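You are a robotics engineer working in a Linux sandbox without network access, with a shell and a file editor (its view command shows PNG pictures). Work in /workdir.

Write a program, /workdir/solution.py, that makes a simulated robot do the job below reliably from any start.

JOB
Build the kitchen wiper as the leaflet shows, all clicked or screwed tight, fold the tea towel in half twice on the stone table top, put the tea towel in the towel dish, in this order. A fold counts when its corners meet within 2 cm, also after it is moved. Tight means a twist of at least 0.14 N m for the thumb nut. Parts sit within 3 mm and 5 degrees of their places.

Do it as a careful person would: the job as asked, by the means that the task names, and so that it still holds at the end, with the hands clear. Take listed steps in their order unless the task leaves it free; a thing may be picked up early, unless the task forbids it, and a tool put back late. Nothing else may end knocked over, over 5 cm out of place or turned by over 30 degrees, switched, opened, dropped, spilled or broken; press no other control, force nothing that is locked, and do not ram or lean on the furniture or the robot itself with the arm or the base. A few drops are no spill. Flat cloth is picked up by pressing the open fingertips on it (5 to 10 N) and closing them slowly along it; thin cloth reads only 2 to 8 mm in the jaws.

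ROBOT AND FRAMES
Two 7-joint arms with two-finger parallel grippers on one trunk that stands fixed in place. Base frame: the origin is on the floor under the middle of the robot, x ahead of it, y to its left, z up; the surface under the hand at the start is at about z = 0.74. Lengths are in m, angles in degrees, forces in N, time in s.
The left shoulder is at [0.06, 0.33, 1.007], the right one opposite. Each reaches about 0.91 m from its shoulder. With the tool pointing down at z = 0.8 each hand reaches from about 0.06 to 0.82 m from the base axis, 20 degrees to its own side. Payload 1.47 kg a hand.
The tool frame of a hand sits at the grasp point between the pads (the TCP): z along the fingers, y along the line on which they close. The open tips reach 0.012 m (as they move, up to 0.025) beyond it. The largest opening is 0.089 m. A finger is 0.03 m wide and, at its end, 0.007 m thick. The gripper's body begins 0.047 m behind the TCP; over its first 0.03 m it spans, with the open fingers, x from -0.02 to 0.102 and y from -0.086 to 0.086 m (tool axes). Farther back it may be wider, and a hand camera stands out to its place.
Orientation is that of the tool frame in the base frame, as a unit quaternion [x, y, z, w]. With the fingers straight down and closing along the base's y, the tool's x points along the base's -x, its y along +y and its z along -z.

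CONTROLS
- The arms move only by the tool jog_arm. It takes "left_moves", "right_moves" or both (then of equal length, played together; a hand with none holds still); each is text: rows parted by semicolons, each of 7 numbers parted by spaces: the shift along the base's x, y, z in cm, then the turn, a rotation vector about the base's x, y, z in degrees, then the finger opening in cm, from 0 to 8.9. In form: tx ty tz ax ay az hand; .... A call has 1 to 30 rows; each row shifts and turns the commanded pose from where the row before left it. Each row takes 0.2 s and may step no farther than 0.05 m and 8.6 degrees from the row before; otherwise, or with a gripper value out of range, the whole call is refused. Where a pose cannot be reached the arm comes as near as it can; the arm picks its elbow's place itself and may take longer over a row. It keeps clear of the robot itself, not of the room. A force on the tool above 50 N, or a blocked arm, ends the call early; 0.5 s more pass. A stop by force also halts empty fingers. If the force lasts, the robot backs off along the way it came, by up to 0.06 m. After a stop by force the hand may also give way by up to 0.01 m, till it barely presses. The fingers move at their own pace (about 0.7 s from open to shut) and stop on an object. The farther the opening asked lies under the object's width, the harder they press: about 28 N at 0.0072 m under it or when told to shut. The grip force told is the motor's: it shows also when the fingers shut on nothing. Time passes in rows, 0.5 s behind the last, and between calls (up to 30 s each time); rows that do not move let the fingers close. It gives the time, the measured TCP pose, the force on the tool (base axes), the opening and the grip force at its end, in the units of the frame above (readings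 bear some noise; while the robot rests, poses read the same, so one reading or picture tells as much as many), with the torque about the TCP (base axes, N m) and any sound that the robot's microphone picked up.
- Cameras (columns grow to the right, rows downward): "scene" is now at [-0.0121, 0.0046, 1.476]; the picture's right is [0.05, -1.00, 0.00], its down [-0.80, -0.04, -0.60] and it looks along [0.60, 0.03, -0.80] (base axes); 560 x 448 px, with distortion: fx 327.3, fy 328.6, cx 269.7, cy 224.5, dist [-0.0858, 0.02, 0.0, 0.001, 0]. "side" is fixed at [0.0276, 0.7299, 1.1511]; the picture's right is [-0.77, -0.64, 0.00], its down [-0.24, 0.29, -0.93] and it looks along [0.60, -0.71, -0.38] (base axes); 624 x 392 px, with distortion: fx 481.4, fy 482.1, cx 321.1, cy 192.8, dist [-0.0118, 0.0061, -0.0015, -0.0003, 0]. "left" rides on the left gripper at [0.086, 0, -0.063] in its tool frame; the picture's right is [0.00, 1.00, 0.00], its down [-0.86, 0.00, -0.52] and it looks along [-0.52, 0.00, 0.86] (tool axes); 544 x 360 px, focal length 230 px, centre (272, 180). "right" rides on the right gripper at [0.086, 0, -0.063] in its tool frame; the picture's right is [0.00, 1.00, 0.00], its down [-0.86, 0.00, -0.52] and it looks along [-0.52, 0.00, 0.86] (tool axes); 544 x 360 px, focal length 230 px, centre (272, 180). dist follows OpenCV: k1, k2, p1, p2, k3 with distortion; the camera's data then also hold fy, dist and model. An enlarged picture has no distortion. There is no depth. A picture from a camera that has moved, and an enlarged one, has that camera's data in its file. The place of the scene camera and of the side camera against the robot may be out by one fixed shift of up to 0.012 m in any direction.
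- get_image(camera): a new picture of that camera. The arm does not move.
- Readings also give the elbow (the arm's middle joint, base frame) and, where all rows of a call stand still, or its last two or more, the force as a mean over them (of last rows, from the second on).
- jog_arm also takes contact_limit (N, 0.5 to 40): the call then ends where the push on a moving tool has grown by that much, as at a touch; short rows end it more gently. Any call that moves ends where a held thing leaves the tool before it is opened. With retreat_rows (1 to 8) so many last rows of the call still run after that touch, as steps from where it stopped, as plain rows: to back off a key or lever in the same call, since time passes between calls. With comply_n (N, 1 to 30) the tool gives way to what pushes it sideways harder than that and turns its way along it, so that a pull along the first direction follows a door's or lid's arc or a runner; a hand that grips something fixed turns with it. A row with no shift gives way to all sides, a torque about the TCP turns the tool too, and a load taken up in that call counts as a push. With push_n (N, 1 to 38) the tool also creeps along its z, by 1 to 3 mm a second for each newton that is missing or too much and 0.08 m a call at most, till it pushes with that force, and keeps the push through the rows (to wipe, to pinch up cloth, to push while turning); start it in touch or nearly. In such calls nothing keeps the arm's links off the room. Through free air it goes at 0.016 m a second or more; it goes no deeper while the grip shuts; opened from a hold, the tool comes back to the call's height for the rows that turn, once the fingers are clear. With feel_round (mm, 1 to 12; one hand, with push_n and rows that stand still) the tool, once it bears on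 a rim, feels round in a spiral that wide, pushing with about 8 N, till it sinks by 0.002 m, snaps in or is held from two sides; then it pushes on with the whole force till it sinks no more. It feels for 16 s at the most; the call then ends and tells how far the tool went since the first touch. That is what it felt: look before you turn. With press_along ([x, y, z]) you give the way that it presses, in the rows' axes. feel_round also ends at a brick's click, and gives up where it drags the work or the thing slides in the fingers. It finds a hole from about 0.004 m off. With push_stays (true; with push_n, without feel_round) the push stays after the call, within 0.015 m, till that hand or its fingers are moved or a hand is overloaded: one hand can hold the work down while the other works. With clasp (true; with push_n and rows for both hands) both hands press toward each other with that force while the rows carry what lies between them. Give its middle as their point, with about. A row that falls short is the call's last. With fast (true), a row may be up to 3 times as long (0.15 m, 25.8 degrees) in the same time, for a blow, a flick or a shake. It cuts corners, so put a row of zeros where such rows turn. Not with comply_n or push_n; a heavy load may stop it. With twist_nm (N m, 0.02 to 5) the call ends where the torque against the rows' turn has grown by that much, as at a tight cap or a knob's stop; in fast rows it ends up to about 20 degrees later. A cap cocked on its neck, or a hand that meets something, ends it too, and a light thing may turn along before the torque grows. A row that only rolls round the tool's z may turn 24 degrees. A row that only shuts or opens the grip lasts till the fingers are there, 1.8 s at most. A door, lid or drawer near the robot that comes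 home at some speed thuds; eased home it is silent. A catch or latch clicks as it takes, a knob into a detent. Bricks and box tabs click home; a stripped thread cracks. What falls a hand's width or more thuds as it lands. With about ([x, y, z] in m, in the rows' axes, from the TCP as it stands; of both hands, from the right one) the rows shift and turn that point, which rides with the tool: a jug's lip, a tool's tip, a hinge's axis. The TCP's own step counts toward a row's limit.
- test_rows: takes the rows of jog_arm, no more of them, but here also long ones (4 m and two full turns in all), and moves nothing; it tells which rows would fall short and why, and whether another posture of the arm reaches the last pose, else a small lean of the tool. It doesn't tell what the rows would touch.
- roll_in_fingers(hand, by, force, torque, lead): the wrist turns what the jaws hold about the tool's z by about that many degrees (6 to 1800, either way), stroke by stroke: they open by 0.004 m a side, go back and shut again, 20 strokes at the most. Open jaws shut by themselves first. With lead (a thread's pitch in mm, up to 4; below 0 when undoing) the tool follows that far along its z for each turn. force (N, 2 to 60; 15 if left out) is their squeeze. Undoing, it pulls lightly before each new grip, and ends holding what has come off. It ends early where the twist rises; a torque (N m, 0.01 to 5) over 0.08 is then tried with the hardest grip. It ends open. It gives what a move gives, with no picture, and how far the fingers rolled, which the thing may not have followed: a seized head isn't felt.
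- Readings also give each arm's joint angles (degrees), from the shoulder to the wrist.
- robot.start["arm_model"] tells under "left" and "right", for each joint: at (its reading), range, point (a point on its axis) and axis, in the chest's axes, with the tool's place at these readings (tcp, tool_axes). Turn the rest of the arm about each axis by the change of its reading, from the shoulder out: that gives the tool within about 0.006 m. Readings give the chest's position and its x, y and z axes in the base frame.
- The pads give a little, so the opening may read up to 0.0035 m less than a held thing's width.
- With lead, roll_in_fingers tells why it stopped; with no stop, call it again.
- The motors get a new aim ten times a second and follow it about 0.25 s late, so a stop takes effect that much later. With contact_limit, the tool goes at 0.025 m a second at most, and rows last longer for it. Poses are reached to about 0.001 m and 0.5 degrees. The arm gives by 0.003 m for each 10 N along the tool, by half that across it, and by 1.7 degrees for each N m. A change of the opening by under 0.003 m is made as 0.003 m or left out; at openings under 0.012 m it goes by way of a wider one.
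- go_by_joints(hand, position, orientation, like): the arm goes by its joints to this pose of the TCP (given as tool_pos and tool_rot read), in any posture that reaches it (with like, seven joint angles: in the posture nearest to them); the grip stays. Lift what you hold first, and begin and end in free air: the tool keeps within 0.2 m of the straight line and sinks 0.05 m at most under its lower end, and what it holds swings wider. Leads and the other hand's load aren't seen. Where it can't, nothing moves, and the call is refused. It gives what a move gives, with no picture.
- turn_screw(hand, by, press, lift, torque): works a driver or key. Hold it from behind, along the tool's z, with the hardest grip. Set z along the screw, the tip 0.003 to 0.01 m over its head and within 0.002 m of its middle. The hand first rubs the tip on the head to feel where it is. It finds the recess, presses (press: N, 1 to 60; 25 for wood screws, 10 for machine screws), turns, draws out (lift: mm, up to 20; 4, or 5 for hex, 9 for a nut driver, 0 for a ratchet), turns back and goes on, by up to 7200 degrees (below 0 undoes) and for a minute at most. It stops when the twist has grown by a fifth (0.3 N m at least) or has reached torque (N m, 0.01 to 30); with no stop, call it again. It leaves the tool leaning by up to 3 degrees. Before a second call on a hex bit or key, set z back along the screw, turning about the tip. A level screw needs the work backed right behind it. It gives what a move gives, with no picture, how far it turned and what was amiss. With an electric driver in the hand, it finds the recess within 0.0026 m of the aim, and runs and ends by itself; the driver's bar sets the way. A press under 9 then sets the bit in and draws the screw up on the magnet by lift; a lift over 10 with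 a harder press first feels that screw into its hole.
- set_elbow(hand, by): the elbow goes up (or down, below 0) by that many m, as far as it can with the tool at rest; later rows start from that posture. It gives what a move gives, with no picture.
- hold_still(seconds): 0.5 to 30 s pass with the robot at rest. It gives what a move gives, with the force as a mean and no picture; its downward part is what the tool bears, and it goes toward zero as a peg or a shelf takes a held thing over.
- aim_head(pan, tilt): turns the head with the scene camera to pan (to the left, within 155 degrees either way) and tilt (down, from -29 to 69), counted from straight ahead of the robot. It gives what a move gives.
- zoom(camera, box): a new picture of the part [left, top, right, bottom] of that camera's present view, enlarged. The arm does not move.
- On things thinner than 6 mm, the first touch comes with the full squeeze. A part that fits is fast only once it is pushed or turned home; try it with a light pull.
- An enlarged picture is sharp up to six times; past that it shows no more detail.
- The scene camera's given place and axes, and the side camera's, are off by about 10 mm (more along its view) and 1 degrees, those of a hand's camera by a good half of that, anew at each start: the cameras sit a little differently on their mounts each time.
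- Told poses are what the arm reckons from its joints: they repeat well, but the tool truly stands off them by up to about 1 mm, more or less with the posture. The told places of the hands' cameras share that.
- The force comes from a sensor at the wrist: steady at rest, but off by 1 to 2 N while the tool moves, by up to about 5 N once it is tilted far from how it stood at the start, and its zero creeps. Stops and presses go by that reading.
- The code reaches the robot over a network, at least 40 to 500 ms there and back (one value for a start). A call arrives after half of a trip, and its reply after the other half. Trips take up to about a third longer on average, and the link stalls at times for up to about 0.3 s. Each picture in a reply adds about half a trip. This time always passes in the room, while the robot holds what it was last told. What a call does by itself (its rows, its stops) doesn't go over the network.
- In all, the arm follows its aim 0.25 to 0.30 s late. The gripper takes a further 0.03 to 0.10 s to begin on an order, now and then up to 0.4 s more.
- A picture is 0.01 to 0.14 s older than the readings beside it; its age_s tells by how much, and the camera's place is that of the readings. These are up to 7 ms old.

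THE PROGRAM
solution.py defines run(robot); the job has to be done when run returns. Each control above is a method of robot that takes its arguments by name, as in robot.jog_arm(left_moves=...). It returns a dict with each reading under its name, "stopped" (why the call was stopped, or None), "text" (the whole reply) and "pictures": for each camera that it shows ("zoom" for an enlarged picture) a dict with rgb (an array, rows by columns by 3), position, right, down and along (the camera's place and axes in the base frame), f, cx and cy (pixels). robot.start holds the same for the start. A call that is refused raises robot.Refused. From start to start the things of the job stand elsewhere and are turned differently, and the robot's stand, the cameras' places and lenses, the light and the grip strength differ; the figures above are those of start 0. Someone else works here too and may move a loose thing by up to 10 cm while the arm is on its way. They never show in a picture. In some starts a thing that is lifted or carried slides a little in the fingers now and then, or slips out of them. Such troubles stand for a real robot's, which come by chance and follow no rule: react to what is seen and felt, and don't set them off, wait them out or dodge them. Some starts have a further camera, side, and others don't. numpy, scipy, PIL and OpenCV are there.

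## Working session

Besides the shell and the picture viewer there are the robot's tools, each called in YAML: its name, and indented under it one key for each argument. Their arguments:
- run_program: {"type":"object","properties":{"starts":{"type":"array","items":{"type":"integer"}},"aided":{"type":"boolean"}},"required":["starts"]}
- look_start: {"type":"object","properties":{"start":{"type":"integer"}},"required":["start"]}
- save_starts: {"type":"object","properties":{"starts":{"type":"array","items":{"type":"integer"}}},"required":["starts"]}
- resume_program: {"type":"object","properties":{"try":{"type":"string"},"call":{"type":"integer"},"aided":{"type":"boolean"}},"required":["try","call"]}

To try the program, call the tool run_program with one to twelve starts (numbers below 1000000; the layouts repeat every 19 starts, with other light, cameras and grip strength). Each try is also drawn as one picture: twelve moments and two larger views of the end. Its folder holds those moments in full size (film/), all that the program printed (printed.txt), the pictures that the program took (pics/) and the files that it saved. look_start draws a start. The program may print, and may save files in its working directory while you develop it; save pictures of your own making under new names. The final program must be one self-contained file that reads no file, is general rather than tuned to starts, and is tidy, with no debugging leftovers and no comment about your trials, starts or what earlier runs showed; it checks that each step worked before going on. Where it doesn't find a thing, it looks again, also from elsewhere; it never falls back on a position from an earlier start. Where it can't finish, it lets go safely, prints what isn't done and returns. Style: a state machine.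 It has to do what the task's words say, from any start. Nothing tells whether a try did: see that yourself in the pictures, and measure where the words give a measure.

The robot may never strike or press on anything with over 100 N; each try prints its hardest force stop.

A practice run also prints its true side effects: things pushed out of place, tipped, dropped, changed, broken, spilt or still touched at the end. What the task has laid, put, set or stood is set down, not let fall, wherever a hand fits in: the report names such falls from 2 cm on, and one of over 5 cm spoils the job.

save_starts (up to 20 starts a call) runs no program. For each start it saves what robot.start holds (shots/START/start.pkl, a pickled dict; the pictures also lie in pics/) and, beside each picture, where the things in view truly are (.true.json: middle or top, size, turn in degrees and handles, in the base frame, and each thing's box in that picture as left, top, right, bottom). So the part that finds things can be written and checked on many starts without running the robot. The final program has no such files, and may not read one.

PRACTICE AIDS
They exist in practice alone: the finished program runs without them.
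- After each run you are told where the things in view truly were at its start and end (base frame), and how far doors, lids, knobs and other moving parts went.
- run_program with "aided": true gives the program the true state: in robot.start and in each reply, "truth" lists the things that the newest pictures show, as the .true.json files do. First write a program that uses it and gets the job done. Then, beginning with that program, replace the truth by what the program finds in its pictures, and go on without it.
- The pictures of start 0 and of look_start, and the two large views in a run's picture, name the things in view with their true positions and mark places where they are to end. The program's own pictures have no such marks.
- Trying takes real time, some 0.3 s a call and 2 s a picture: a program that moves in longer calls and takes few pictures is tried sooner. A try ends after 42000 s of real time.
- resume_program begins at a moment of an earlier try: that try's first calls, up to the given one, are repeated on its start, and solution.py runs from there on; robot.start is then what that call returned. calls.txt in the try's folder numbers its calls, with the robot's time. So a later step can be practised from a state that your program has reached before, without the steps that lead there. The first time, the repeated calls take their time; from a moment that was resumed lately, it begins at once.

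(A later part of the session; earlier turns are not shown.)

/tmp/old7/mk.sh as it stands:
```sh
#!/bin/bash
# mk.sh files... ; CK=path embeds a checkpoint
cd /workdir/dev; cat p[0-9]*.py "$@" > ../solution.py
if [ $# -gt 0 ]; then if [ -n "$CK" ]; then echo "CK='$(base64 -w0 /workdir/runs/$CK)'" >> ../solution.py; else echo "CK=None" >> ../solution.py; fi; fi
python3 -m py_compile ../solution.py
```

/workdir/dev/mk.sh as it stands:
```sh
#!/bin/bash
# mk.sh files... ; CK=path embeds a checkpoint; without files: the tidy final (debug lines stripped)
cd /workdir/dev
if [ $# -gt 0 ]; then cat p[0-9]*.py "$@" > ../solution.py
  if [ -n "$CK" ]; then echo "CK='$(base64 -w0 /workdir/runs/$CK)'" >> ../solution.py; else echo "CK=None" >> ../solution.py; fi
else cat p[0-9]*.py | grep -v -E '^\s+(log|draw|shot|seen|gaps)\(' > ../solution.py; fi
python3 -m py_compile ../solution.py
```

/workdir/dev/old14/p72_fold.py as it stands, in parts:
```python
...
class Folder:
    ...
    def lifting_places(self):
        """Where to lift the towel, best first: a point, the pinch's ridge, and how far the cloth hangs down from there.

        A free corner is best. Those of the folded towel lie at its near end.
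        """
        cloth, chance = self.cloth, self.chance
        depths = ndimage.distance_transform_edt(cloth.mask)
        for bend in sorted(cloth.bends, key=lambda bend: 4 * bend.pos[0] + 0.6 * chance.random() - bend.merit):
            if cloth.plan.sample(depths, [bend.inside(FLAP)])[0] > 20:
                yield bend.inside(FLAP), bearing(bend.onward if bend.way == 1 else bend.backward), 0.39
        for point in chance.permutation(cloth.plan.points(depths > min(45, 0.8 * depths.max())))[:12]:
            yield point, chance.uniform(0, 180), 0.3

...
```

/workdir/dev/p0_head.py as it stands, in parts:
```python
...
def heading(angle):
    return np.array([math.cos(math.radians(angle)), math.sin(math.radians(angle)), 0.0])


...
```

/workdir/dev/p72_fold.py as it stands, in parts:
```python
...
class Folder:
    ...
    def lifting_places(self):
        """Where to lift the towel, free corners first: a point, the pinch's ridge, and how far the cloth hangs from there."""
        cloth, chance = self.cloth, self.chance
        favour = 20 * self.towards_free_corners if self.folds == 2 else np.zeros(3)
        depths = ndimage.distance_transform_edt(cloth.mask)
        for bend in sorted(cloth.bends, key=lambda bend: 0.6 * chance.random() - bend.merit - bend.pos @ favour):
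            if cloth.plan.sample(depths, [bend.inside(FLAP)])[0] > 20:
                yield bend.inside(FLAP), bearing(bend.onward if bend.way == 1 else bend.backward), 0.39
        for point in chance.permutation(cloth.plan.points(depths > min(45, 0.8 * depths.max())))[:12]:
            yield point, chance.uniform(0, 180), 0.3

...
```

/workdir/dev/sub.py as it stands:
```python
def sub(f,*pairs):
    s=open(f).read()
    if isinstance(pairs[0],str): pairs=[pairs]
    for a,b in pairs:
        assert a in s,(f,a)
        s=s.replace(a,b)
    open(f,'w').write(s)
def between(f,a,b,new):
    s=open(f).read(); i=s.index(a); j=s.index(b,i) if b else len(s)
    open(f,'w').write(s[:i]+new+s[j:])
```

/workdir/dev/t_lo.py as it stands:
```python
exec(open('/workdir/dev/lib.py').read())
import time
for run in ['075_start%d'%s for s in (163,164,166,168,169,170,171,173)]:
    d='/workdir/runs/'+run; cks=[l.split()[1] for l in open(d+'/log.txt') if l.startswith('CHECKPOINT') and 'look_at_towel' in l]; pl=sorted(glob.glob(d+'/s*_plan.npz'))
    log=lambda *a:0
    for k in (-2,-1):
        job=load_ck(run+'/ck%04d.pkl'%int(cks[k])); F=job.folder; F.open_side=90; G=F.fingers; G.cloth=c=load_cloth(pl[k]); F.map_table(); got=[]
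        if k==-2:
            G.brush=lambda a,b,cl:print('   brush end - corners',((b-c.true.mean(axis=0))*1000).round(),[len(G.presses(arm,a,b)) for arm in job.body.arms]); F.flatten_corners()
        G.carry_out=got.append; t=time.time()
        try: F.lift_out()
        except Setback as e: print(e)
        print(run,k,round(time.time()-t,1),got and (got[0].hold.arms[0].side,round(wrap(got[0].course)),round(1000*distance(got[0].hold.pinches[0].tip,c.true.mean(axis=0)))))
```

```bash
cd /workdir/dev; cat > e.py <<'EOF'
from sub import *
sub('p72_fold.py','''        """Where to lift the towel, free corners first: a point, the pinch's ridge, and how far the cloth hangs from there."""
        cloth, chance = self.cloth, self.chance
        favour = 20 * self.towards_free_corners if self.folds == 2 else np.zeros(3)
''','''        """Where to lift the towel, best first: a point, the pinch's ridge, and how far the cloth hangs down from there.

        The twice folded towel falls open best from the end of its first crease.
        """
        cloth, chance = self.cloth, self.chance
        favour = 20 * heading(self.crease - 1.5 * self.open_side) if self.folds == 2 else 4 * heading(180)
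''')
EOF
python3 e.py; cat xo.py; cat sumry.sh; cat t_seq.py; python3 t_seq.py 075 | cut -c1-260 | head -30
```

```text
SHOTS=False; DRAW=False; STOP=[None,0,False]; FIRST=None; TMAX=1100
CYC=[0]
def variant(robot): pass
_lat=Job.look_at_towel
def _look(self):
    r=_lat(self)
    if r is State.DONE and not CYC[0] and self.body.readings['time_s']<T0[0]+650:
        CYC[0]+=1; log('FIRSTDONE'); return State.LIFT_TOWEL_OUT
    return r
Job.look_at_towel=_look
#!/bin/bash
# sumry.sh run : one block per start
for d in $(ls -d /workdir/runs/$1_start* | sort -t t -k3 -n); do echo "== $(basename $d): $(grep -o ' t[0-9.]*' $d/log.txt | tail -1) $(tail -1 $d/printed.txt | cut -c1-${2:-90})"
awk '/^STATE/{s=$2;n=$3; if(s~/spread|smooth|fold|even|stow/)printf "%s ",substr(s,1,6)} /^SETBACK/{printf "\n   !%s(%s) %s\n",s,n,substr($0,9,70)} /^LAY landed/{printf "[%s] ",$4} /^RESULT seen/{match($0,/open [0-9.]*/);printf "%s ",substr($0,RSTART+6,3)} END{print ""}' $d/log.txt | grep -v '^$'; done
import glob,re,sys,os
for pat in sys.argv[1:]:
  for d in sorted(glob.glob(f'/workdir/runs/{pat}_start*')):
    o=[]
    for l in open(d+'/log.txt'):
        if l.startswith('RESULT seen'): o.append(' '+re.search(r'open \d\.(\d\d)',l).group(1))
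        elif l.startswith('  lay'): o.append('L(%s)'%l.split(']')[1].split()[1])
        elif l.startswith('  tow'): o.append('t')
        elif l.startswith('  tug'): o.append('g')
        elif l.startswith('  tautened'): o.append('m')
        elif l.startswith('  brushed'): o.append('B')
        elif l.startswith('STATE fold_l'): o.append('F')
        elif l.startswith('STATE fold_c'): o.append('C')
        elif l.startswith('STATE stow'): o.append('S')
        elif l.startswith('LAY landed'): o.append('[%s]'%l.split()[3])
        elif l.startswith('STATE lift'): o.append(' || ')
        elif l.startswith('SETBACK') and o: o.append('!')
    if o: print(os.path.basename(d).replace('start',''),''.join(o))
075_162  33g 39gt 50L(-25) 91m 93m 95m 98FL(84) 50C! 49C[13] 24 || L(74) 49L(20) 50t 49g 51t 50L(-55) 49t 49gL(34) 47t 48t 49t 49L(31) 48t 46t 49L(13) 56
075_163  37g 43L(3) 97L(-85) 99m 99FL(0) 50C[9] 25 || L(74) 48L(16) 60L(-3) 63L(7) 63t 62L(-109) 99m 00FL(1) 50C[21] 26S[19] 26
075_164  36g 39L(-1) 90L(86) 81L(91) 91m 89m 91m 91t 91Bt 97t 97L(-9) 99m 99m 00FL(0) 50C[18] 24S[16] 24
075_165  39t 52L(12) 98m 98m 99t 99t 99t 99m 99FL(9) 50C[8] 24 || L(88) 50L(7) 53g 55L(-11) 54t 56t 56t 56L(34) 49g 50g 50t 49t 50t 52L(39) 43L(-93) 89t 91B 91B 92
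075_166  40g 46L(0)! 46t 61t 58t 63L(23) 99m 99FL(-87) 50C[10] 26S[11] 26 || L(93) 49g 51t 50t 50t 49L(-32) 63L(2) 98m 99m 99FL(-5) 50C[10] 25S[12] 25
075_167  39g 44L(0) 96m 96m 97FL(-90) 50C[10] 26S[9] 26 || L(-66) 25g 25g 25t 25t 25t 25L(-54) 23t 24g 24g 24t 24t 24L(9) 25g 25g 26t 26t 26t 26t 26L(1) 46g 48g 48L(41) 53
075_168  39g 46L(3) 94L(-87) 99m 99FL(-1) 50C[9] 25S[9] 26 || L(-62) 51L(-18) 97m 98m 99FL(-4) 50C[9] 25S[13] 26
075_169  36g 40gt 51t 50L(27) 95t 96L(-27) 99m 99FL(0) 50C[10] 25 || L(87) 49L(5) 60t 59t 60t 60L(-23) 90m 92m 99m 99FL(-3) 49C[20] 26S[21] 26
075_170  40t 50L(120) 55t 55g 67L(-72) 88m 87L(87) 88m 87m 90L(85) 98m 99m 00FL(-85) 50C[10] 25S[17] 25
075_171  35g 36L(-10) 87t 97m 98m 98FL(-46) 50C[9] 25S[10] 26 || L(82) 50t 57t 58L(-44) 99m 99FL(0) 50C[9] 26S[10] 26
075_172  40t 61t 94m 96m 96m 00FL(-81) 50C[9] 26 || L(88) 26g 26g 26t 26t 26t 26t 26L(-53) 18L(66) 35L(18) 37g 37g 41t 39t 40t 40t 40t 40L(1) 48
075_173  39g 45L(3) 86m 96m 98FL(-68) 50C[11] 26S[11] 26 || L(82) 43L(16) 46t 46L(-112) 93B 93B 93t 93L(121) 87m 87L(-8) 81t 82m 82t 81t 80L(35) 99m 99FL(0) 50C[10] 26S[11] 26
```

```bash
cd /workdir/dev; ./mk.sh xdev.py xj.py xo.py; timeout 500 python3 t_lo.py 2>&1 | tail -30
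```

```text
   brush end - corners [ 5.  1. -4.] [9, 9]
075_start163 -2 0.8 ('right', 90, 101)
075_start163 -1 0.4 ('right', 90, 99)
   brush end - corners [ 3. -3. -7.] [9, 9]
075_start164 -2 0.7 ('right', 90, 99)
075_start164 -1 0.4 ('right', 90, 94)
   brush end - corners [ 6. -6. -4.] [9, 9]
075_start166 -2 0.7 ('right', 90, 100)
075_start166 -1 0.4 ('right', 90, 99)
   brush end - corners [ 5. -7. -3.] [9, 9]
075_start168 -2 0.8 ('right', 90, 100)
075_start168 -1 0.4 ('right', 90, 98)
   brush end - corners [ 4. -3. -5.] [9, 9]
075_start169 -2 0.7 ('right', 90, 100)
075_start169 -1 0.4 ('right', 90, 101)
   brush end - corners [ 5. -3. -3.] [9, 9]
075_start170 -2 0.7 ('right', 90, 103)
075_start170 -1 0.4 ('right', 90, 100)
   brush end - corners [ 4. -7. -3.] [9, 9]
075_start171 -2 0.7 ('right', 90, 101)
075_start171 -1 0.4 ('right', 90, 101)
   brush end - corners [ 3. -4. -3.] [9, 9]
075_start173 -2 0.7 ('right', 90, 95)
075_start173 -1 0.4 ('right', 90, 98)
```

```bash
cd /workdir/dev; ./mk.sh; python3 t_unused.py; cat t_fake.py | head -50; wc -l ../solution.py; grep -n -E "log\(|draw\(|shot\(|seen\(|gaps\(" ../solution.py | head; python3 -m pyflakes ../solution.py 2>&1 | head
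```

```text
attrs never read set()
undefined set()
long lines 0 132
# offline: a fake robot that only integrates rows, to catch python errors
exec(open('/workdir/dev/t_tow.py').read().split("if __name__=='__main__':\n    log")[0])
class Fake:
    Refused=KeyError
    def __init__(s,b): s.b=b; s.n=0; s.fail=0
    def go_by_joints(s,hand,position,orientation,like): return {hand+'_tool_pos':position,hand+'_tool_rot':orientation,'text':'','stopped':None}
    def jog_arm(s,**k):
        r={'text':'','stopped':None}; s.n+=1
        for a in s.b.arms:
            if a.side+'_moves' not in k: continue
            p=a.pose; rows=np.array([[float(v) for v in x.split()] for x in k[a.side+'_moves'].split(';')]); assert len(rows)<=30
            for w in rows:
                assert np.linalg.norm(w[:3])<=5 and np.linalg.norm(w[3:6])<=8.6 and 0<=w[6]<=8.9,w
                p=Frame(p.pos+w[:3]/100,turn_by(w[3:6])@p.axes)
            z=tip_of(p,w[6]/100)[2]
            if z<0.7415: p=p.raised(0.7415-z); r['stopped']='touch' if 'contact_limit' in k else None
            width=max(w[6]/100,0.004) if w[6]>0 or a.width>0 else 0
            if w[6]==0 and a.width>0.01 and s.fail: s.fail-=1; width=0
            r.update({a.side+'_tool_pos':p.pos,a.side+'_tool_rot':Rotation.from_matrix(p.axes).as_quat(),a.side+'_grip_width':width,a.side+'_finger_force':25*(w[6]==0)})
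        return r
ClothHands.hover=lambda self,arm,pose,opening,alone:self.hands.go(arm,pose.raised(CLOTH_HOVER),opening,alone)
job=bench_job(0); R=job.body.robot=Fake(job.body); F=job.folder=Folder(job.hands); G=F.fingers; F.map_table()
fr=Frame.level([0.52,0,CLOTH_Z],80); G.cloth=flat(fr,0.34,(1,1))
R.fail=1; print(F.can_be_smoothed()); job.smooth_towel(); print(F.can_be_smoothed()); R.fail=1; job.spread_towel(); F.lift_out(); G.cloth=flat(fr,0.34); job.tow_towel(); job.fold_lengthwise()
R.fail=2
try: job.fold_lengthwise()
except Setback as e: print(e); job.empty_hands()
job.fold_crosswise(); print("open side",F.open_side); job.flatten_corners(); job.stow_towel(); print(R.n)
for p in ('070_start76/s18','070_start93/s28','070_start77/s25','070_start80/s23'):
    G.cloth=c=load_cloth('/workdir/runs/'+p+'_plan.npz'); F.brushings=0; F.folds=0
    print(p,c.dog_ears,job.brush_corner(),F.can_be_smoothed()); job.spread_towel(); print(F.towed_line); job.spread_towel()
3523 ../solution.py
1241:        light = np.log(ndimage.uniform_filter1d(light, 25, axis=1) + 0.3)
1360:def hand_gaps(tool, opening, points):
1510:                gap = hand_gaps(tool, opening, obstacles).min()
1512:                    brushed = np.sum(hand_gaps(tool, opening, self.bench.towel) < 2 * MM)
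1772:            if hand_gaps(grasp.tool_to_lay(frame), grasp.opening, self.bench.obstacles(part)).min() > 4 * MM:
1820:                  and hand_gaps(grasp.tool_for(frame), grasp.opening, obstacles).min() > 0.008]
1963:                if can_take(self.arm, pose) and hand_gaps(pose, WIDE_OPEN, self.bench.obstacles()).min() > 0.005:
2120:    def is_all_seen(self):
2462:            hand_gaps(pose, opening, self.obstacles).min() > 0.008 for pose in stage.values())
python3.13: No module named pyflakes
```

```bash
cd /workdir/dev; timeout 550 python3 t_fake.py 2>&1 | tail -8 | cut -c1-200; ./mk.sh; mkdir -p old15; cp p*.py ../solution.py old15/
```

```text
  brushed [0.4339 0.1431 0.741 ]
  slack [2.6, 9.5, 6.0, -0.5, 8.4, 3.9] [0.89, 0.1, 0.0, 0.9]
070_start80/s23 [(array([0.4339, 0.1431, 0.741 ]), array([ 0.8486, -0.529 ,  0.    ]))] State.LOOK_AT_TOWEL False
  edges [(2.16, True, 0.254), (1.33, True, 0.225), (1.09, True, 0.185), (1.14, True, 0.192), (0.9, False, 0.366), (0.93, False, 0.291), (0.93, False, 0.251), (0.92, False, 0.341), (0.76, False, 0.355)
  tow [0.6689 0.0762 0.741 ] [0.5227 0.2269 0.741 ] 46.18196039650222 0.052 0.017
58.80880704228868
  edges [(2.16, True, 0.254), (1.33, True, 0.225), (1.09, True, 0.185), (1.14, True, 0.192), (0.93, False, 0.251), (0.93, False, 0.291), (0.92, False, 0.341), (0.9, False, 0.366), (0.78, False, 0.212)
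  tow [0.6689 0.0762 0.741 ] [0.5227 0.2269 0.741 ] 46.18196039650222 0.052 0.017
```

run_program:
  starts: [155,156,157,158,159,160,161,181,182,184,185,188]
  aided: false

```text
start 155: the program ran to its end; ended at 1879 s after 1251 calls; force stops 0; side effects: none; picture: runs/080_start155/film.png
truly, at the start (base frame, m): wiper head middle [0.421, 0.115, 0.757], turned -90.0 degrees; rubber strip middle [0.361, 0.15, 0.746], turned -90.0 degrees; clamp bar middle [0.574, 0.152, 0.744], turned -82.0 degrees; wiper handle middle [0.456, 0.377, 0.754], turned -86.0 degrees; black button middle [0.368, 0.477, 0.745], turned 75.0 degrees; black button middle [0.509, 0.242, 0.745], turned -174.0 degrees; black button middle [0.687, 0.379, 0.745], turned 129.0 degrees; black button middle [0.308, 0.106, 0.745], turned 1.0 degrees; thumb nut middle [0.638, 0.428, 0.746], turned 131.0 degrees; thumb nut middle [0.637, 0.216, 0.746], turned -91.0 degrees; grip pad middle [0.708, 0.172, 0.745], turned 66.0 degrees; grip pad middle [0.476, 0.072, 0.745], turned 89.0 degrees; hanging eyelet middle [0.56, 0.54, 0.749], turned -153.0 degrees; tea towel middle [0.55, -0.116, 0.755], its own corners [[0.525, -0.025, 0.741], [0.486, -0.098, 0.741], [0.62, -0.236, 0.741], [0.649, -0.071, 0.741]], 37% lying open; stone table top top [0.64, 0.0, 0.74], turned -90.0 degrees; towel dish top [0.527, -0.444, 0.744], turned -98.0 degrees
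truly, at the end (base frame, m): wiper head middle [0.443, 0.43, 0.757], turned -15.0 degrees; rubber strip middle [0.442, 0.426, 0.753], turned -15.0 degrees; clamp bar middle [0.443, 0.43, 0.755], turned -15.0 degrees; wiper handle middle [0.468, 0.52, 0.755], turned -15.0 degrees; black button middle [0.339, 0.458, 0.765], turned 110.0 degrees; black button middle [0.509, 0.413, 0.765], turned -118.0 degrees; black button middle [0.547, 0.403, 0.765], turned 163.0 degrees; black button middle [0.377, 0.448, 0.765], turned 97.0 degrees; thumb nut middle [0.466, 0.424, 0.77], turned 143.0 degrees; thumb nut middle [0.42, 0.436, 0.77], turned -38.0 degrees; grip pad middle [0.48, 0.562, 0.769], turned 71.0 degrees; grip pad middle [0.471, 0.528, 0.769], turned -145.0 degrees; hanging eyelet middle [0.493, 0.609, 0.756], turned -140.0 degrees; tea towel middle [0.525, -0.438, 0.748], its own corners [[0.447, -0.37, 0.746], [0.448, -0.37, 0.745], [0.446, -0.369, 0.751], [0.443, -0.375, 0.747]], 26% lying open; stone table top top [0.64, 0.0, 0.74], turned -90.0 degrees; towel dish top [0.527, -0.444, 0.744], turned -98.0 degrees
Setback in FOLD_CROSSWISE: the fingers did not catch both layers of the towel evenly.
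Setback in FOLD_CROSSWISE: the fingers did not catch both layers of the towel evenly.
Setback in FOLD_CROSSWISE: the fingers did not catch both layers of the towel evenly.
Setback in FOLD_CROSSWISE: the fingers did not catch both layers of the towel evenly.
The wiper is built, and the folded tea towel lies in its dish.

start 156: the program ran to its end; ended at 831 s after 507 calls; force stops 0; side effects: none; picture: runs/080_start156/film.png
truly, at the start (base frame, m): wiper head middle [0.558, 0.114, 0.757], turned -83.0 degrees; rubber strip middle [0.426, 0.118, 0.746], turned -89.0 degrees; clamp bar middle [0.715, 0.242, 0.744], turned 83.0 degrees; wiper handle middle [0.553, 0.381, 0.754], turned -79.0 degrees; black button middle [0.572, 0.474, 0.745], turned 122.0 degrees; black button middle [0.578, 0.556, 0.745], turned 140.0 degrees; black button middle [0.473, 0.282, 0.745], turned -49.0 degrees; black button middle [0.816, 0.242, 0.745], turned 91.0 degrees; thumb nut middle [0.778, 0.163, 0.746], turned 134.0 degrees; thumb nut middle [0.641, 0.157, 0.746], turned -105.0 degrees; grip pad middle [0.721, 0.058, 0.745], turned 46.0 degrees; grip pad middle [0.641, -0.015, 0.745], turned 100.0 degrees; hanging eyelet middle [0.532, 0.555, 0.749], turned 177.0 degrees; tea towel middle [0.654, -0.125, 0.755], its own corners [[0.601, -0.039, 0.741], [0.57, -0.086, 0.741], [0.709, -0.267, 0.741], [0.703, -0.142, 0.759]], 38% lying open; stone table top top [0.74, 0.0, 0.74], turned -90.0 degrees; towel dish top [0.697, -0.456, 0.744], turned -106.0 degrees
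truly, at the end (base frame, m): wiper head middle [0.573, 0.293, 0.757], turned -150.0 degrees; rubber strip middle [0.575, 0.29, 0.753], turned 30.0 degrees; clamp bar middle [0.573, 0.294, 0.755], turned 30.0 degrees; wiper handle middle [0.575, 0.298, 0.773], turned 8.0 degrees; black button middle [0.632, 0.327, 0.765], turned 102.0 degrees; black button middle [0.479, 0.24, 0.765], turned 99.0 degrees; black button middle [0.514, 0.26, 0.765], turned -45.0 degrees; black button middle [0.667, 0.347, 0.765], turned 102.0 degrees; thumb nut middle [0.778, 0.163, 0.746], turned 134.0 degrees; thumb nut middle [0.641, 0.157, 0.746], turned -105.0 degrees; grip pad middle [0.721, 0.058, 0.745], turned 46.0 degrees; grip pad middle [0.641, -0.015, 0.745], turned 100.0 degrees; hanging eyelet middle [0.532, 0.555, 0.749], turned 177.0 degrees; tea towel middle [0.654, -0.125, 0.755], its own corners [[0.601, -0.039, 0.741], [0.57, -0.086, 0.741], [0.709, -0.267, 0.741], [0.703, -0.142, 0.759]], 38% lying open; stone table top top [0.74, 0.0, 0.74], turned -90.0 degrees; towel dish top [0.697, -0.456, 0.744], turned -106.0 degrees
Setback in FIT_PART: the wiper handle slipped out of the fingers.
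Setback in FIND_ON_WORK: the wiper is no longer where it was.
Setback in FIND_ON_WORK: the wiper is no longer where it was.
Setback in FIND_ON_WORK: the wiper is no longer where it was.
Setback in FIND_ON_WORK: the wiper is no longer where it was.
Setback in FIND_ON_WORK: the wiper is no longer where it was.
Setback in FIND_ON_WORK: the wiper is no longer where it was.
Setback in FIND_ON_WORK: the wiper is no longer where it was.
Setback in FIND_ON_WORK: the wiper is no longer where it was.
Not done: fitting the wiper handle, fitting the thumb nut, fitting the thumb nut, fitting the grip pad, fitting the grip pad, fitting the hanging eyelet, the first fold, the second fold, putting the tea towel in its dish.

start 157: the program ran to its end; ended at 3116 s after 1511 calls; force stops 0; side effects: none; picture: runs/080_start157/film.png
truly, at the start (base frame, m): wiper head middle [0.446, 0.073, 0.757], turned -94.0 degrees; rubber strip middle [0.345, -0.047, 0.746], turned -75.0 degrees; clamp bar middle [0.598, 0.036, 0.744], turned -81.0 degrees; wiper handle middle [0.428, 0.288, 0.754], turned -88.0 degrees; black button middle [0.367, 0.421, 0.745], turned -46.0 degrees; black button middle [0.341, 0.124, 0.745], turned -37.0 degrees; black button middle [0.694, 0.105, 0.745], turned -165.0 degrees; black button middle [0.59, 0.402, 0.745], turned 100.0 degrees; thumb nut middle [0.66, 0.146, 0.746], turned -90.0 degrees; thumb nut middle [0.637, 0.356, 0.746], turned -6.0 degrees; grip pad middle [0.51, 0.056, 0.745], turned 51.0 degrees; grip pad middle [0.68, 0.033, 0.745], turned -161.0 degrees; hanging eyelet middle [0.55, 0.412, 0.749], turned 122.0 degrees; tea towel middle [0.612, -0.17, 0.754], its own corners [[0.564, -0.081, 0.741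], [0.553, -0.192, 0.744], [0.633, -0.351, 0.741], [0.732, -0.162, 0.741]], 42% lying open; stone table top top [0.64, -0.05, 0.74], turned -90.0 degrees; towel dish top [0.6, -0.483, 0.744], turned -89.0 degrees
truly, at the end (base frame, m): wiper head middle [0.426, 0.386, 0.757], turned -1.0 degrees; rubber strip middle [0.425, 0.381, 0.753], turned -1.0 degrees; clamp bar middle [0.426, 0.386, 0.755], turned -1.0 degrees; wiper handle middle [0.427, 0.479, 0.755], turned 0.0 degrees; black button middle [0.318, 0.388, 0.765], turned 13.0 degrees; black button middle [0.358, 0.387, 0.765], turned 71.0 degrees; black button middle [0.494, 0.384, 0.765], turned -147.0 degrees; black button middle [0.534, 0.384, 0.765], turned 168.0 degrees; thumb nut middle [0.402, 0.386, 0.77], turned -5.0 degrees; thumb nut middle [0.45, 0.385, 0.77], turned 41.0 degrees; grip pad middle [0.427, 0.487, 0.769], turned 130.0 degrees; grip pad middle [0.427, 0.523, 0.769], turned -12.0 degrees; hanging eyelet middle [0.427, 0.571, 0.756], turned 171.0 degrees; tea towel middle [0.595, -0.481, 0.748], its own corners [[0.51, -0.424, 0.746], [0.513, -0.422, 0.745], [0.507, -0.428, 0.758], [0.505, -0.428, 0.749]], 26% lying open; stone table top top [0.64, -0.05, 0.74], turned -90.0 degrees; towel dish top [0.6, -0.483, 0.744], turned -89.0 degrees
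Setback in NEXT_STEP: the wiper is no longer where it was.
The wiper is built, and the folded tea towel lies in its dish.

start 158: the program ran to its end; ended at 1086 s after 690 calls; force stops 0; side effects: none; picture: runs/080_start158/film.png
truly, at the start (base frame, m): wiper head middle [0.381, 0.098, 0.757], turned 94.0 degrees; rubber strip middle [0.311, 0.15, 0.746], turned -90.0 degrees; clamp bar middle [0.536, 0.048, 0.744], turned 89.0 degrees; wiper handle middle [0.462, 0.379, 0.754], turned -92.0 degrees; black button middle [0.578, 0.269, 0.745], turned -177.0 degrees; black button middle [0.315, 0.471, 0.745], turned 37.0 degrees; black button middle [0.312, 0.308, 0.745], turned 93.0 degrees; black button middle [0.659, 0.348, 0.745], turned -73.0 degrees; thumb nut middle [0.661, 0.491, 0.746], turned 47.0 degrees; thumb nut middle [0.298, 0.386, 0.746], turned -62.0 degrees; grip pad middle [0.251, 0.221, 0.745], turned -22.0 degrees; grip pad middle [0.521, 0.231, 0.745], turned 87.0 degrees; hanging eyelet middle [0.622, 0.299, 0.749], turned 33.0 degrees; tea towel middle [0.495, -0.135, 0.755], its own corners [[0.447, -0.034, 0.741], [0.415, -0.105, 0.741], [0.559, -0.286, 0.741], [0.616, -0.106, 0.741]], 41% lying open; stone table top top [0.59, 0.0, 0.74], turned -90.0 degrees; towel dish top [0.483, -0.445, 0.744], turned -84.0 degrees
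truly, at the end (base frame, m): wiper head middle [0.392, 0.43, 0.757], turned 166.0 degrees; rubber strip middle [0.391, 0.426, 0.753], turned -15.0 degrees; clamp bar middle [0.392, 0.43, 0.755], turned 166.0 degrees; wiper handle middle [0.417, 0.52, 0.755], turned -15.0 degrees; black button middle [0.458, 0.413, 0.765], turned -142.0 degrees; black button middle [0.497, 0.403, 0.765], turned 32.0 degrees; black button middle [0.326, 0.447, 0.765], turned 149.0 degrees; black button middle [0.288, 0.457, 0.765], turned -57.0 degrees; thumb nut middle [0.415, 0.424, 0.77], turned 93.0 degrees; thumb nut middle [0.369, 0.436, 0.77], turned -31.0 degrees; grip pad middle [0.428, 0.563, 0.769], turned 52.0 degrees; grip pad middle [0.419, 0.528, 0.769], turned 145.0 degrees; hanging eyelet middle [0.44, 0.609, 0.756], turned 90.0 degrees; tea towel middle [0.477, -0.441, 0.748], its own corners [[0.391, -0.379, 0.748], [0.387, -0.39, 0.75], [0.388, -0.387, 0.747], [0.391, -0.384, 0.745]], 28% lying open; stone table top top [0.59, 0.0, 0.74], turned -90.0 degrees; towel dish top [0.483, -0.445, 0.744], turned -84.0 degrees
The wiper is built, and the folded tea towel lies in its dish.

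start 159: the program ran to its end; ended at 1324 s after 748 calls; force stops 0; side effects: none; picture: runs/080_start159/film.png
truly, at the start (base frame, m): wiper head middle [0.52, -0.029, 0.757], turned -94.0 degrees; rubber strip middle [0.443, -0.21, 0.746], turned -87.0 degrees; clamp bar middle [0.647, -0.012, 0.744], turned 82.0 degrees; wiper handle middle [0.562, 0.199, 0.754], turned -71.0 degrees; black button middle [0.751, 0.202, 0.745], turned 143.0 degrees; black button middle [0.7, 0.334, 0.745], turned -82.0 degrees; black button middle [0.74, 0.166, 0.745], turned 11.0 degrees; black button middle [0.35, 0.061, 0.745], turned 160.0 degrees; thumb nut middle [0.395, 0.18, 0.746], turned -156.0 degrees; thumb nut middle [0.725, 0.29, 0.746], turned 53.0 degrees; grip pad middle [0.412, 0.096, 0.745], turned 39.0 degrees; grip pad middle [0.745, -0.141, 0.745], turned -175.0 degrees; hanging eyelet middle [0.73, 0.051, 0.749], turned -124.0 degrees; tea towel middle [0.595, -0.285, 0.755], its own corners [[0.547, -0.184, 0.741], [0.515, -0.255, 0.741], [0.659, -0.436, 0.741], [0.716, -0.257, 0.741]], 41% lying open; stone table top top [0.69, -0.15, 0.74], turned -90.0 degrees; towel dish top [0.607, -0.598, 0.744], turned -81.0 degrees
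truly, at the end (base frame, m): wiper head middle [0.551, 0.371, 0.757], turned -90.0 degrees; rubber strip middle [0.546, 0.371, 0.753], turned -90.0 degrees; clamp bar middle [0.55, 0.371, 0.755], turned 89.0 degrees; wiper handle middle [0.644, 0.37, 0.755], turned -90.0 degrees; black button middle [0.551, 0.479, 0.765], turned -147.0 degrees; black button middle [0.55, 0.303, 0.765], turned -94.0 degrees; black button middle [0.55, 0.263, 0.765], turned -50.0 degrees; black button middle [0.551, 0.439, 0.765], turned -150.0 degrees; thumb nut middle [0.551, 0.395, 0.77], turned -53.0 degrees; thumb nut middle [0.55, 0.347, 0.77], turned 43.0 degrees; grip pad middle [0.652, 0.37, 0.769], turned 69.0 degrees; grip pad middle [0.688, 0.37, 0.769], turned -146.0 degrees; hanging eyelet middle [0.736, 0.37, 0.756], turned -110.0 degrees; tea towel middle [0.607, -0.598, 0.748], its own corners [[0.517, -0.546, 0.75], [0.515, -0.553, 0.75], [0.517, -0.545, 0.747], [0.519, -0.546, 0.745]], 26% lying open; stone table top top [0.69, -0.15, 0.74], turned -90.0 degrees; towel dish top [0.607, -0.598, 0.744], turned -81.0 degrees
The wiper is built, and the folded tea towel lies in its dish.

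start 160: the program ran to its end; ended at 1413 s after 779 calls; force stops 0; side effects: none; picture: runs/080_start160/film.png
truly, at the start (base frame, m): wiper head middle [0.48, 0.143, 0.757], turned -89.0 degrees; rubber strip middle [0.402, 0.177, 0.746], turned -92.0 degrees; clamp bar middle [0.687, 0.152, 0.744], turned 92.0 degrees; wiper handle middle [0.51, 0.399, 0.754], turned -84.0 degrees; black button middle [0.683, 0.49, 0.745], turned -168.0 degrees; black button middle [0.574, 0.176, 0.745], turned 87.0 degrees; black button middle [0.567, 0.588, 0.745], turned -33.0 degrees; black button middle [0.737, 0.389, 0.745], turned 56.0 degrees; thumb nut middle [0.63, 0.481, 0.746], turned 169.0 degrees; thumb nut middle [0.779, 0.116, 0.746], turned -171.0 degrees; grip pad middle [0.737, 0.434, 0.745], turned 96.0 degrees; grip pad middle [0.613, 0.042, 0.745], turned -41.0 degrees; hanging eyelet middle [0.687, 0.37, 0.749], turned -77.0 degrees; tea towel middle [0.595, -0.085, 0.755], its own corners [[0.547, 0.016, 0.741], [0.515, -0.055, 0.741], [0.659, -0.236, 0.741], [0.716, -0.056, 0.741]], 41% lying open; stone table top top [0.69, 0.05, 0.74], turned -90.0 degrees; towel dish top [0.633, -0.375, 0.744], turned -99.0 degrees
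truly, at the end (base frame, m): wiper head middle [0.476, 0.49, 0.757], turned -30.0 degrees; rubber strip middle [0.473, 0.486, 0.753], turned -30.0 degrees; clamp bar middle [0.475, 0.49, 0.755], turned 150.0 degrees; wiper handle middle [0.523, 0.57, 0.755], turned -30.0 degrees; black button middle [0.382, 0.544, 0.765], turned -128.0 degrees; black button middle [0.417, 0.524, 0.765], turned 147.0 degrees; black button middle [0.569, 0.436, 0.765], turned -34.0 degrees; black button middle [0.534, 0.456, 0.765], turned 55.0 degrees; thumb nut middle [0.455, 0.502, 0.77], turned -160.0 degrees; thumb nut middle [0.496, 0.478, 0.77], turned -144.0 degrees; grip pad middle [0.545, 0.608, 0.769], turned 86.0 degrees; grip pad middle [0.527, 0.577, 0.769], turned 18.0 degrees; hanging eyelet middle [0.569, 0.65, 0.756], turned -39.0 degrees; tea towel middle [0.628, -0.371, 0.748], its own corners [[0.549, -0.302, 0.747], [0.551, -0.305, 0.745], [0.551, -0.304, 0.752], [0.56, -0.323, 0.748]], 27% lying open; stone table top top [0.69, 0.05, 0.74], turned -90.0 degrees; towel dish top [0.633, -0.375, 0.744], turned -99.0 degrees
Setback in FOLD_CROSSWISE: the fingers did not catch both layers of the towel evenly.
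The wiper is built, and the folded tea towel lies in its dish.

start 161: the program ran to its end; ended at 940 s after 509 calls; force stops 0; side effects: none; picture: runs/080_start161/film.png
truly, at the start (base frame, m): wiper head middle [0.526, -0.05, 0.757], turned -93.0 degrees; rubber strip middle [0.461, 0.0, 0.746], turned -90.0 degrees; clamp bar middle [0.763, -0.115, 0.744], turned 22.0 degrees; wiper handle middle [0.52, 0.289, 0.754], turned 19.0 degrees; black button middle [0.421, 0.147, 0.745], turned 153.0 degrees; black button middle [0.415, 0.192, 0.745], turned 102.0 degrees; black button middle [0.601, -0.056, 0.745], turned 106.0 degrees; black button middle [0.637, 0.082, 0.745], turned -97.0 degrees; thumb nut middle [0.741, 0.029, 0.746], turned 137.0 degrees; thumb nut middle [0.398, 0.056, 0.746], turned -14.0 degrees; grip pad middle [0.701, 0.247, 0.745], turned 154.0 degrees; grip pad middle [0.641, -0.012, 0.745], turned 147.0 degrees; hanging eyelet middle [0.761, 0.23, 0.749], turned 116.0 degrees; tea towel middle [0.645, -0.285, 0.755], its own corners [[0.597, -0.184, 0.741], [0.565, -0.255, 0.741], [0.709, -0.436, 0.741], [0.766, -0.257, 0.741]], 41% lying open; stone table top top [0.74, -0.15, 0.74], turned -90.0 degrees; towel dish top [0.63, -0.602, 0.744], turned -74.0 degrees
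truly, at the end (base frame, m): wiper head middle [0.468, 0.264, 0.757], turned -76.0 degrees; rubber strip middle [0.464, 0.263, 0.753], turned -76.0 degrees; clamp bar middle [0.468, 0.264, 0.755], turned 104.0 degrees; wiper handle middle [0.52, 0.289, 0.754], turned 19.0 degrees; black button middle [0.484, 0.198, 0.765], turned 166.0 degrees; black button middle [0.452, 0.33, 0.765], turned 126.0 degrees; black button middle [0.494, 0.159, 0.765], turned 120.0 degrees; black button middle [0.443, 0.369, 0.765], turned -62.0 degrees; thumb nut middle [0.741, 0.029, 0.746], turned 137.0 degrees; thumb nut middle [0.398, 0.056, 0.746], turned -14.0 degrees; grip pad middle [0.701, 0.247, 0.745], turned 154.0 degrees; grip pad middle [0.641, -0.012, 0.745], turned 147.0 degrees; hanging eyelet middle [0.761, 0.23, 0.749], turned 116.0 degrees; tea towel middle [0.645, -0.285, 0.755], its own corners [[0.597, -0.184, 0.741], [0.565, -0.255, 0.741], [0.709, -0.436, 0.741], [0.766, -0.257, 0.741]], 41% lying open; stone table top top [0.74, -0.15, 0.74], turned -90.0 degrees; towel dish top [0.63, -0.602, 0.744], turned -74.0 degrees
Setback in TAKE_PART: the clamp bar is no longer where it was.
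Setback in FIT_PART: the clamp bar slipped out of the fingers.
Setback in TAKE_PART: the fingers met something on their way to the wiper handle.
Setback in TAKE_PART: the fingers met something on their way to the wiper handle.
Setback in TAKE_PART: the fingers met something on their way to the wiper handle.
Setback in TAKE_PART: the fingers met something on their way to the wiper handle.
Setback in TAKE_PART: the fingers met something on their way to the wiper handle.
Setback in TAKE_PART: the fingers met something on their way to the wiper handle.
Setback in TAKE_PART: the fingers met something on their way to the wiper handle.
Setback in TAKE_PART: the fingers met something on their way to the wiper handle.
Setback in TAKE_PART: the fingers met something on their way to the wiper handle.
Not done: fitting the wiper handle, fitting the thumb nut, fitting the thumb nut, fitting the grip pad, fitting the grip pad, fitting the hanging eyelet, the first fold, the second fold, putting the tea towel in its dish.

start 181: the program ran to its end; ended at 1244 s after 792 calls; force stops 0; side effects: none; picture: runs/080_start181/film.png
truly, at the start (base frame, m): wiper head middle [0.513, 0.099, 0.757], turned -86.0 degrees; rubber strip middle [0.376, 0.106, 0.746], turned -89.0 degrees; clamp bar middle [0.668, 0.029, 0.744], turned -108.0 degrees; wiper handle middle [0.509, 0.285, 0.754], turned -90.0 degrees; black button middle [0.52, 0.471, 0.745], turned 99.0 degrees; black button middle [0.583, 0.459, 0.745], turned 0.0 degrees; black button middle [0.445, 0.032, 0.745], turned -175.0 degrees; black button middle [0.51, 0.407, 0.745], turned 103.0 degrees; thumb nut middle [0.668, 0.264, 0.746], turned -76.0 degrees; thumb nut middle [0.651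, 0.314, 0.746], turned -127.0 degrees; grip pad middle [0.582, 0.124, 0.745], turned 150.0 degrees; grip pad middle [0.571, 0.046, 0.745], turned -111.0 degrees; hanging eyelet middle [0.599, 0.179, 0.749], turned 153.0 degrees; tea towel middle [0.607, -0.177, 0.757], its own corners [[0.568, -0.083, 0.741], [0.537, -0.146, 0.744], [0.67, -0.309, 0.741], [0.725, -0.161, 0.741]], 33% lying open; stone table top top [0.69, -0.05, 0.74], turned -90.0 degrees; towel dish top [0.664, -0.504, 0.744], turned -104.0 degrees
truly, at the end (base frame, m): wiper head middle [0.58, 0.384, 0.757], turned 180.0 degrees; rubber strip middle [0.579, 0.38, 0.753], turned 0.0 degrees; clamp bar middle [0.58, 0.384, 0.755], turned -180.0 degrees; wiper handle middle [0.58, 0.478, 0.755], turned 0.0 degrees; black button middle [0.688, 0.384, 0.765], turned -21.0 degrees; black button middle [0.472, 0.385, 0.765], turned -140.0 degrees; black button middle [0.512, 0.385, 0.765], turned 95.0 degrees; black button middle [0.648, 0.384, 0.765], turned -17.0 degrees; thumb nut middle [0.556, 0.384, 0.77], turned -91.0 degrees; thumb nut middle [0.604, 0.384, 0.77], turned -157.0 degrees; grip pad middle [0.58, 0.487, 0.769], turned 151.0 degrees; grip pad middle [0.58, 0.523, 0.769], turned -96.0 degrees; hanging eyelet middle [0.58, 0.571, 0.756], turned 130.0 degrees; tea towel middle [0.661, -0.502, 0.748], its own corners [[0.582, -0.434, 0.749], [0.58, -0.435, 0.747], [0.584, -0.434, 0.746], [0.587, -0.433, 0.745]], 27% lying open; stone table top top [0.69, -0.05, 0.74], turned -90.0 degrees; towel dish top [0.664, -0.504, 0.744], turned -104.0 degrees
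Setback in FIT_PART: the wiper handle slipped out of the fingers.
The wiper is built, and the folded tea towel lies in its dish.

start 182: the program ran to its end; ended at 1352 s after 771 calls; force stops 0; side effects: none; picture: runs/080_start182/film.png
truly, at the start (base frame, m): wiper head middle [0.376, 0.017, 0.757], turned -92.0 degrees; rubber strip middle [0.296, 0.163, 0.746], turned -101.0 degrees; clamp bar middle [0.604, 0.166, 0.744], turned -65.0 degrees; wiper handle middle [0.409, 0.383, 0.754], turned -101.0 degrees; black button middle [0.472, 0.532, 0.745], turned -167.0 degrees; black button middle [0.414, 0.467, 0.745], turned -115.0 degrees; black button middle [0.511, 0.061, 0.745], turned -73.0 degrees; black button middle [0.492, 0.16, 0.745], turned -23.0 degrees; thumb nut middle [0.636, 0.345, 0.746], turned -17.0 degrees; thumb nut middle [0.599, 0.395, 0.746], turned 157.0 degrees; grip pad middle [0.46, -0.01, 0.745], turned -85.0 degrees; grip pad middle [0.466, 0.115, 0.745], turned -112.0 degrees; hanging eyelet middle [0.39, 0.168, 0.749], turned 163.0 degrees; tea towel middle [0.507, -0.131, 0.755], its own corners [[0.47, -0.039, 0.741], [0.431, -0.129, 0.744], [0.569, -0.274, 0.741], [0.628, -0.093, 0.741]], 38% lying open; stone table top top [0.59, 0.0, 0.74], turned -90.0 degrees; towel dish top [0.476, -0.46, 0.744], turned -110.0 degrees
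truly, at the end (base frame, m): wiper head middle [0.499, 0.535, 0.757], turned 44.0 degrees; rubber strip middle [0.496, 0.538, 0.753], turned -136.0 degrees; clamp bar middle [0.499, 0.536, 0.755], turned 44.0 degrees; wiper handle middle [0.566, 0.47, 0.755], turned -135.0 degrees; black button middle [0.421, 0.461, 0.765], turned -81.0 degrees; black button middle [0.577, 0.61, 0.765], turned -52.0 degrees; black button middle [0.548, 0.583, 0.765], turned 51.0 degrees; black button middle [0.45, 0.488, 0.765], turned 101.0 degrees; thumb nut middle [0.516, 0.552, 0.77], turned 23.0 degrees; thumb nut middle [0.482, 0.519, 0.77], turned 167.0 degrees; grip pad middle [0.597, 0.439, 0.769], turned -40.0 degrees; grip pad middle [0.572, 0.464, 0.769], turned -67.0 degrees; hanging eyelet middle [0.631, 0.405, 0.756], turned -170.0 degrees; tea towel middle [0.475, -0.455, 0.748], its own corners [[0.407, -0.376, 0.746], [0.398, -0.386, 0.748], [0.403, -0.382, 0.747], [0.404, -0.382, 0.745]], 27% lying open; stone table top top [0.59, 0.0, 0.74], turned -90.0 degrees; towel dish top [0.476, -0.46, 0.744], turned -110.0 degrees
Setback in TAKE_PART: the grip pad is no longer where it was.
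The wiper is built, and the folded tea towel lies in its dish.

start 184: the program ran to its end; ended at 1462 s after 816 calls; force stops 0; side effects: none; picture: runs/080_start184/film.png
truly, at the start (base frame, m): wiper head middle [0.536, 0.095, 0.757], turned -95.0 degrees; rubber strip middle [0.454, 0.058, 0.746], turned -91.0 degrees; clamp bar middle [0.7, 0.147, 0.744], turned -168.0 degrees; wiper handle middle [0.557, 0.32, 0.754], turned -83.0 degrees; black button middle [0.418, 0.393, 0.745], turned 112.0 degrees; black button middle [0.73, 0.373, 0.745], turned -111.0 degrees; black button middle [0.416, 0.357, 0.745], turned -175.0 degrees; black button middle [0.621, 0.501, 0.745], turned 100.0 degrees; thumb nut middle [0.573, 0.426, 0.746], turned 149.0 degrees; thumb nut middle [0.737, 0.292, 0.746], turned 125.0 degrees; grip pad middle [0.412, 0.311, 0.745], turned 80.0 degrees; grip pad middle [0.816, 0.255, 0.745], turned 139.0 degrees; hanging eyelet middle [0.638, 0.042, 0.749], turned -109.0 degrees; tea towel middle [0.63, -0.156, 0.754], its own corners [[0.586, -0.056, 0.741], [0.545, -0.115, 0.741], [0.702, -0.298, 0.741], [0.687, -0.162, 0.767]], 40% lying open; stone table top top [0.74, -0.05, 0.74], turned -90.0 degrees; towel dish top [0.593, -0.456, 0.744], turned -92.0 degrees
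truly, at the end (base frame, m): wiper head middle [0.691, 0.385, 0.757], turned 180.0 degrees; rubber strip middle [0.69, 0.381, 0.753], turned 0.0 degrees; clamp bar middle [0.691, 0.385, 0.755], turned 0.0 degrees; wiper handle middle [0.691, 0.479, 0.755], turned 0.0 degrees; black button middle [0.759, 0.385, 0.765], turned 2.0 degrees; black button middle [0.583, 0.385, 0.765], turned 127.0 degrees; black button middle [0.623, 0.385, 0.765], turned 95.0 degrees; black button middle [0.799, 0.385, 0.765], turned -18.0 degrees; thumb nut middle [0.715, 0.385, 0.77], turned 112.0 degrees; thumb nut middle [0.667, 0.385, 0.77], turned 102.0 degrees; grip pad middle [0.691, 0.487, 0.769], turned 60.0 degrees; grip pad middle [0.691, 0.523, 0.769], turned 119.0 degrees; hanging eyelet middle [0.691, 0.571, 0.756], turned -95.0 degrees; tea towel middle [0.591, -0.453, 0.748], its own corners [[0.508, -0.389, 0.747], [0.512, -0.39, 0.745], [0.507, -0.389, 0.749], [0.507, -0.393, 0.748]], 27% lying open; stone table top top [0.74, -0.05, 0.74], turned -90.0 degrees; towel dish top [0.593, -0.456, 0.744], turned -92.0 degrees
Setback in FIT_PART: the black button does not sit well in the fingers.
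Setback in FIT_PART: the thumb nut touches the work too early.
The wiper is built, and the folded tea towel lies in its dish.

start 185: the program ran to its end; ended at 1558 s after 953 calls; force stops 0; side effects: none; picture: runs/080_start185/film.png
truly, at the start (base frame, m): wiper head middle [0.782, 0.277, 0.757], turned -88.0 degrees; rubber strip middle [0.465, 0.025, 0.746], turned 105.0 degrees; clamp bar middle [0.723, 0.192, 0.744], turned -90.0 degrees; wiper handle middle [0.591, 0.414, 0.754], turned -81.0 degrees; black button middle [0.625, 0.271, 0.745], turned 41.0 degrees; black button middle [0.422, 0.289, 0.745], turned 121.0 degrees; black button middle [0.679, 0.502, 0.745], turned -62.0 degrees; black button middle [0.666, 0.099, 0.745], turned -141.0 degrees; thumb nut middle [0.569, 0.546, 0.746], turned 12.0 degrees; thumb nut middle [0.63, 0.199, 0.746], turned -63.0 degrees; grip pad middle [0.525, 0.201, 0.745], turned -157.0 degrees; grip pad middle [0.575, 0.278, 0.745], turned -162.0 degrees; hanging eyelet middle [0.51, 0.271, 0.749], turned -108.0 degrees; tea towel middle [0.645, -0.085, 0.755], its own corners [[0.597, 0.016, 0.741], [0.565, -0.055, 0.741], [0.709, -0.236, 0.741], [0.766, -0.056, 0.741]], 41% lying open; stone table top top [0.74, 0.05, 0.74], turned -90.0 degrees; towel dish top [0.616, -0.408, 0.744], turned -95.0 degrees
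truly, at the end (base frame, m): wiper head middle [0.525, 0.505, 0.757], turned -45.0 degrees; rubber strip middle [0.522, 0.501, 0.753], turned -45.0 degrees; clamp bar middle [0.525, 0.504, 0.755], turned -45.0 degrees; wiper handle middle [0.591, 0.57, 0.755], turned -45.0 degrees; black button middle [0.573, 0.456, 0.765], turned 85.0 degrees; black button middle [0.477, 0.553, 0.765], turned 176.0 degrees; black button middle [0.449, 0.582, 0.765], turned -27.0 degrees; black button middle [0.601, 0.428, 0.765], turned -87.0 degrees; thumb nut middle [0.542, 0.488, 0.77], turned 6.0 degrees; thumb nut middle [0.508, 0.522, 0.77], turned -18.0 degrees; grip pad middle [0.623, 0.601, 0.769], turned -34.0 degrees; grip pad middle [0.597, 0.576, 0.769], turned -127.0 degrees; hanging eyelet middle [0.657, 0.635, 0.756], turned -173.0 degrees; tea towel middle [0.612, -0.406, 0.748], its own corners [[0.533, -0.34, 0.749], [0.528, -0.344, 0.749], [0.53, -0.344, 0.746], [0.535, -0.342, 0.745]], 26% lying open; stone table top top [0.74, 0.05, 0.74], turned -90.0 degrees; towel dish top [0.616, -0.408, 0.744], turned -95.0 degrees
Setback in MOVE_WORK: the wiper head did not get where it was carried.
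Setback in FIT_PART: the rubber strip slipped out of the fingers.
Setback in SPREAD_TOWEL: the left hand did not pinch up the towel.
The wiper is built, and the folded tea towel lies in its dish.

start 188: the program ran to its end; ended at 1539 s after 864 calls; force stops 0; side effects: none; picture: runs/080_start188/film.png
truly, at the start (base frame, m): wiper head middle [0.533, 0.084, 0.757], turned -95.0 degrees; rubber strip middle [0.441, 0.094, 0.746], turned -89.0 degrees; clamp bar middle [0.703, 0.062, 0.744], turned -114.0 degrees; wiper handle middle [0.553, 0.305, 0.754], turned -82.0 degrees; black button middle [0.712, 0.372, 0.745], turned -157.0 degrees; black button middle [0.762, 0.218, 0.745], turned 35.0 degrees; black button middle [0.821, 0.209, 0.745], turned 80.0 degrees; black button middle [0.826, 0.156, 0.745], turned 148.0 degrees; thumb nut middle [0.822, 0.274, 0.746], turned -89.0 degrees; thumb nut middle [0.413, 0.293, 0.746], turned 79.0 degrees; grip pad middle [0.398, 0.244, 0.745], turned -171.0 degrees; grip pad middle [0.864, -0.004, 0.745], turned 90.0 degrees; hanging eyelet middle [0.718, 0.208, 0.749], turned -105.0 degrees; tea towel middle [0.623, -0.177, 0.756], its own corners [[0.587, -0.095, 0.741], [0.547, -0.157, 0.755], [0.71, -0.285, 0.741], [0.751, -0.141, 0.741]], 36% lying open; stone table top top [0.74, -0.05, 0.74], turned -90.0 degrees; towel dish top [0.659, -0.486, 0.744], turned -77.0 degrees
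truly, at the end (base frame, m): wiper head middle [0.692, 0.386, 0.757], turned 180.0 degrees; rubber strip middle [0.692, 0.382, 0.753], turned 0.0 degrees; clamp bar middle [0.692, 0.386, 0.755], turned 180.0 degrees; wiper handle middle [0.692, 0.479, 0.755], turned 0.0 degrees; black button middle [0.76, 0.385, 0.765], turned 93.0 degrees; black button middle [0.624, 0.386, 0.765], turned -75.0 degrees; black button middle [0.8, 0.385, 0.765], turned -12.0 degrees; black button middle [0.584, 0.386, 0.765], turned 48.0 degrees; thumb nut middle [0.716, 0.385, 0.77], turned -133.0 degrees; thumb nut middle [0.668, 0.386, 0.77], turned 52.0 degrees; grip pad middle [0.692, 0.487, 0.769], turned 159.0 degrees; grip pad middle [0.693, 0.523, 0.769], turned 81.0 degrees; hanging eyelet middle [0.693, 0.571, 0.756], turned -127.0 degrees; tea towel middle [0.655, -0.486, 0.748], its own corners [[0.562, -0.441, 0.753], [0.561, -0.442, 0.751], [0.563, -0.437, 0.746], [0.566, -0.437, 0.745]], 27% lying open; stone table top top [0.74, -0.05, 0.74], turned -90.0 degrees; towel dish top [0.659, -0.486, 0.744], turned -77.0 degrees
The wiper is built, and the folded tea towel lies in its dish.
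```

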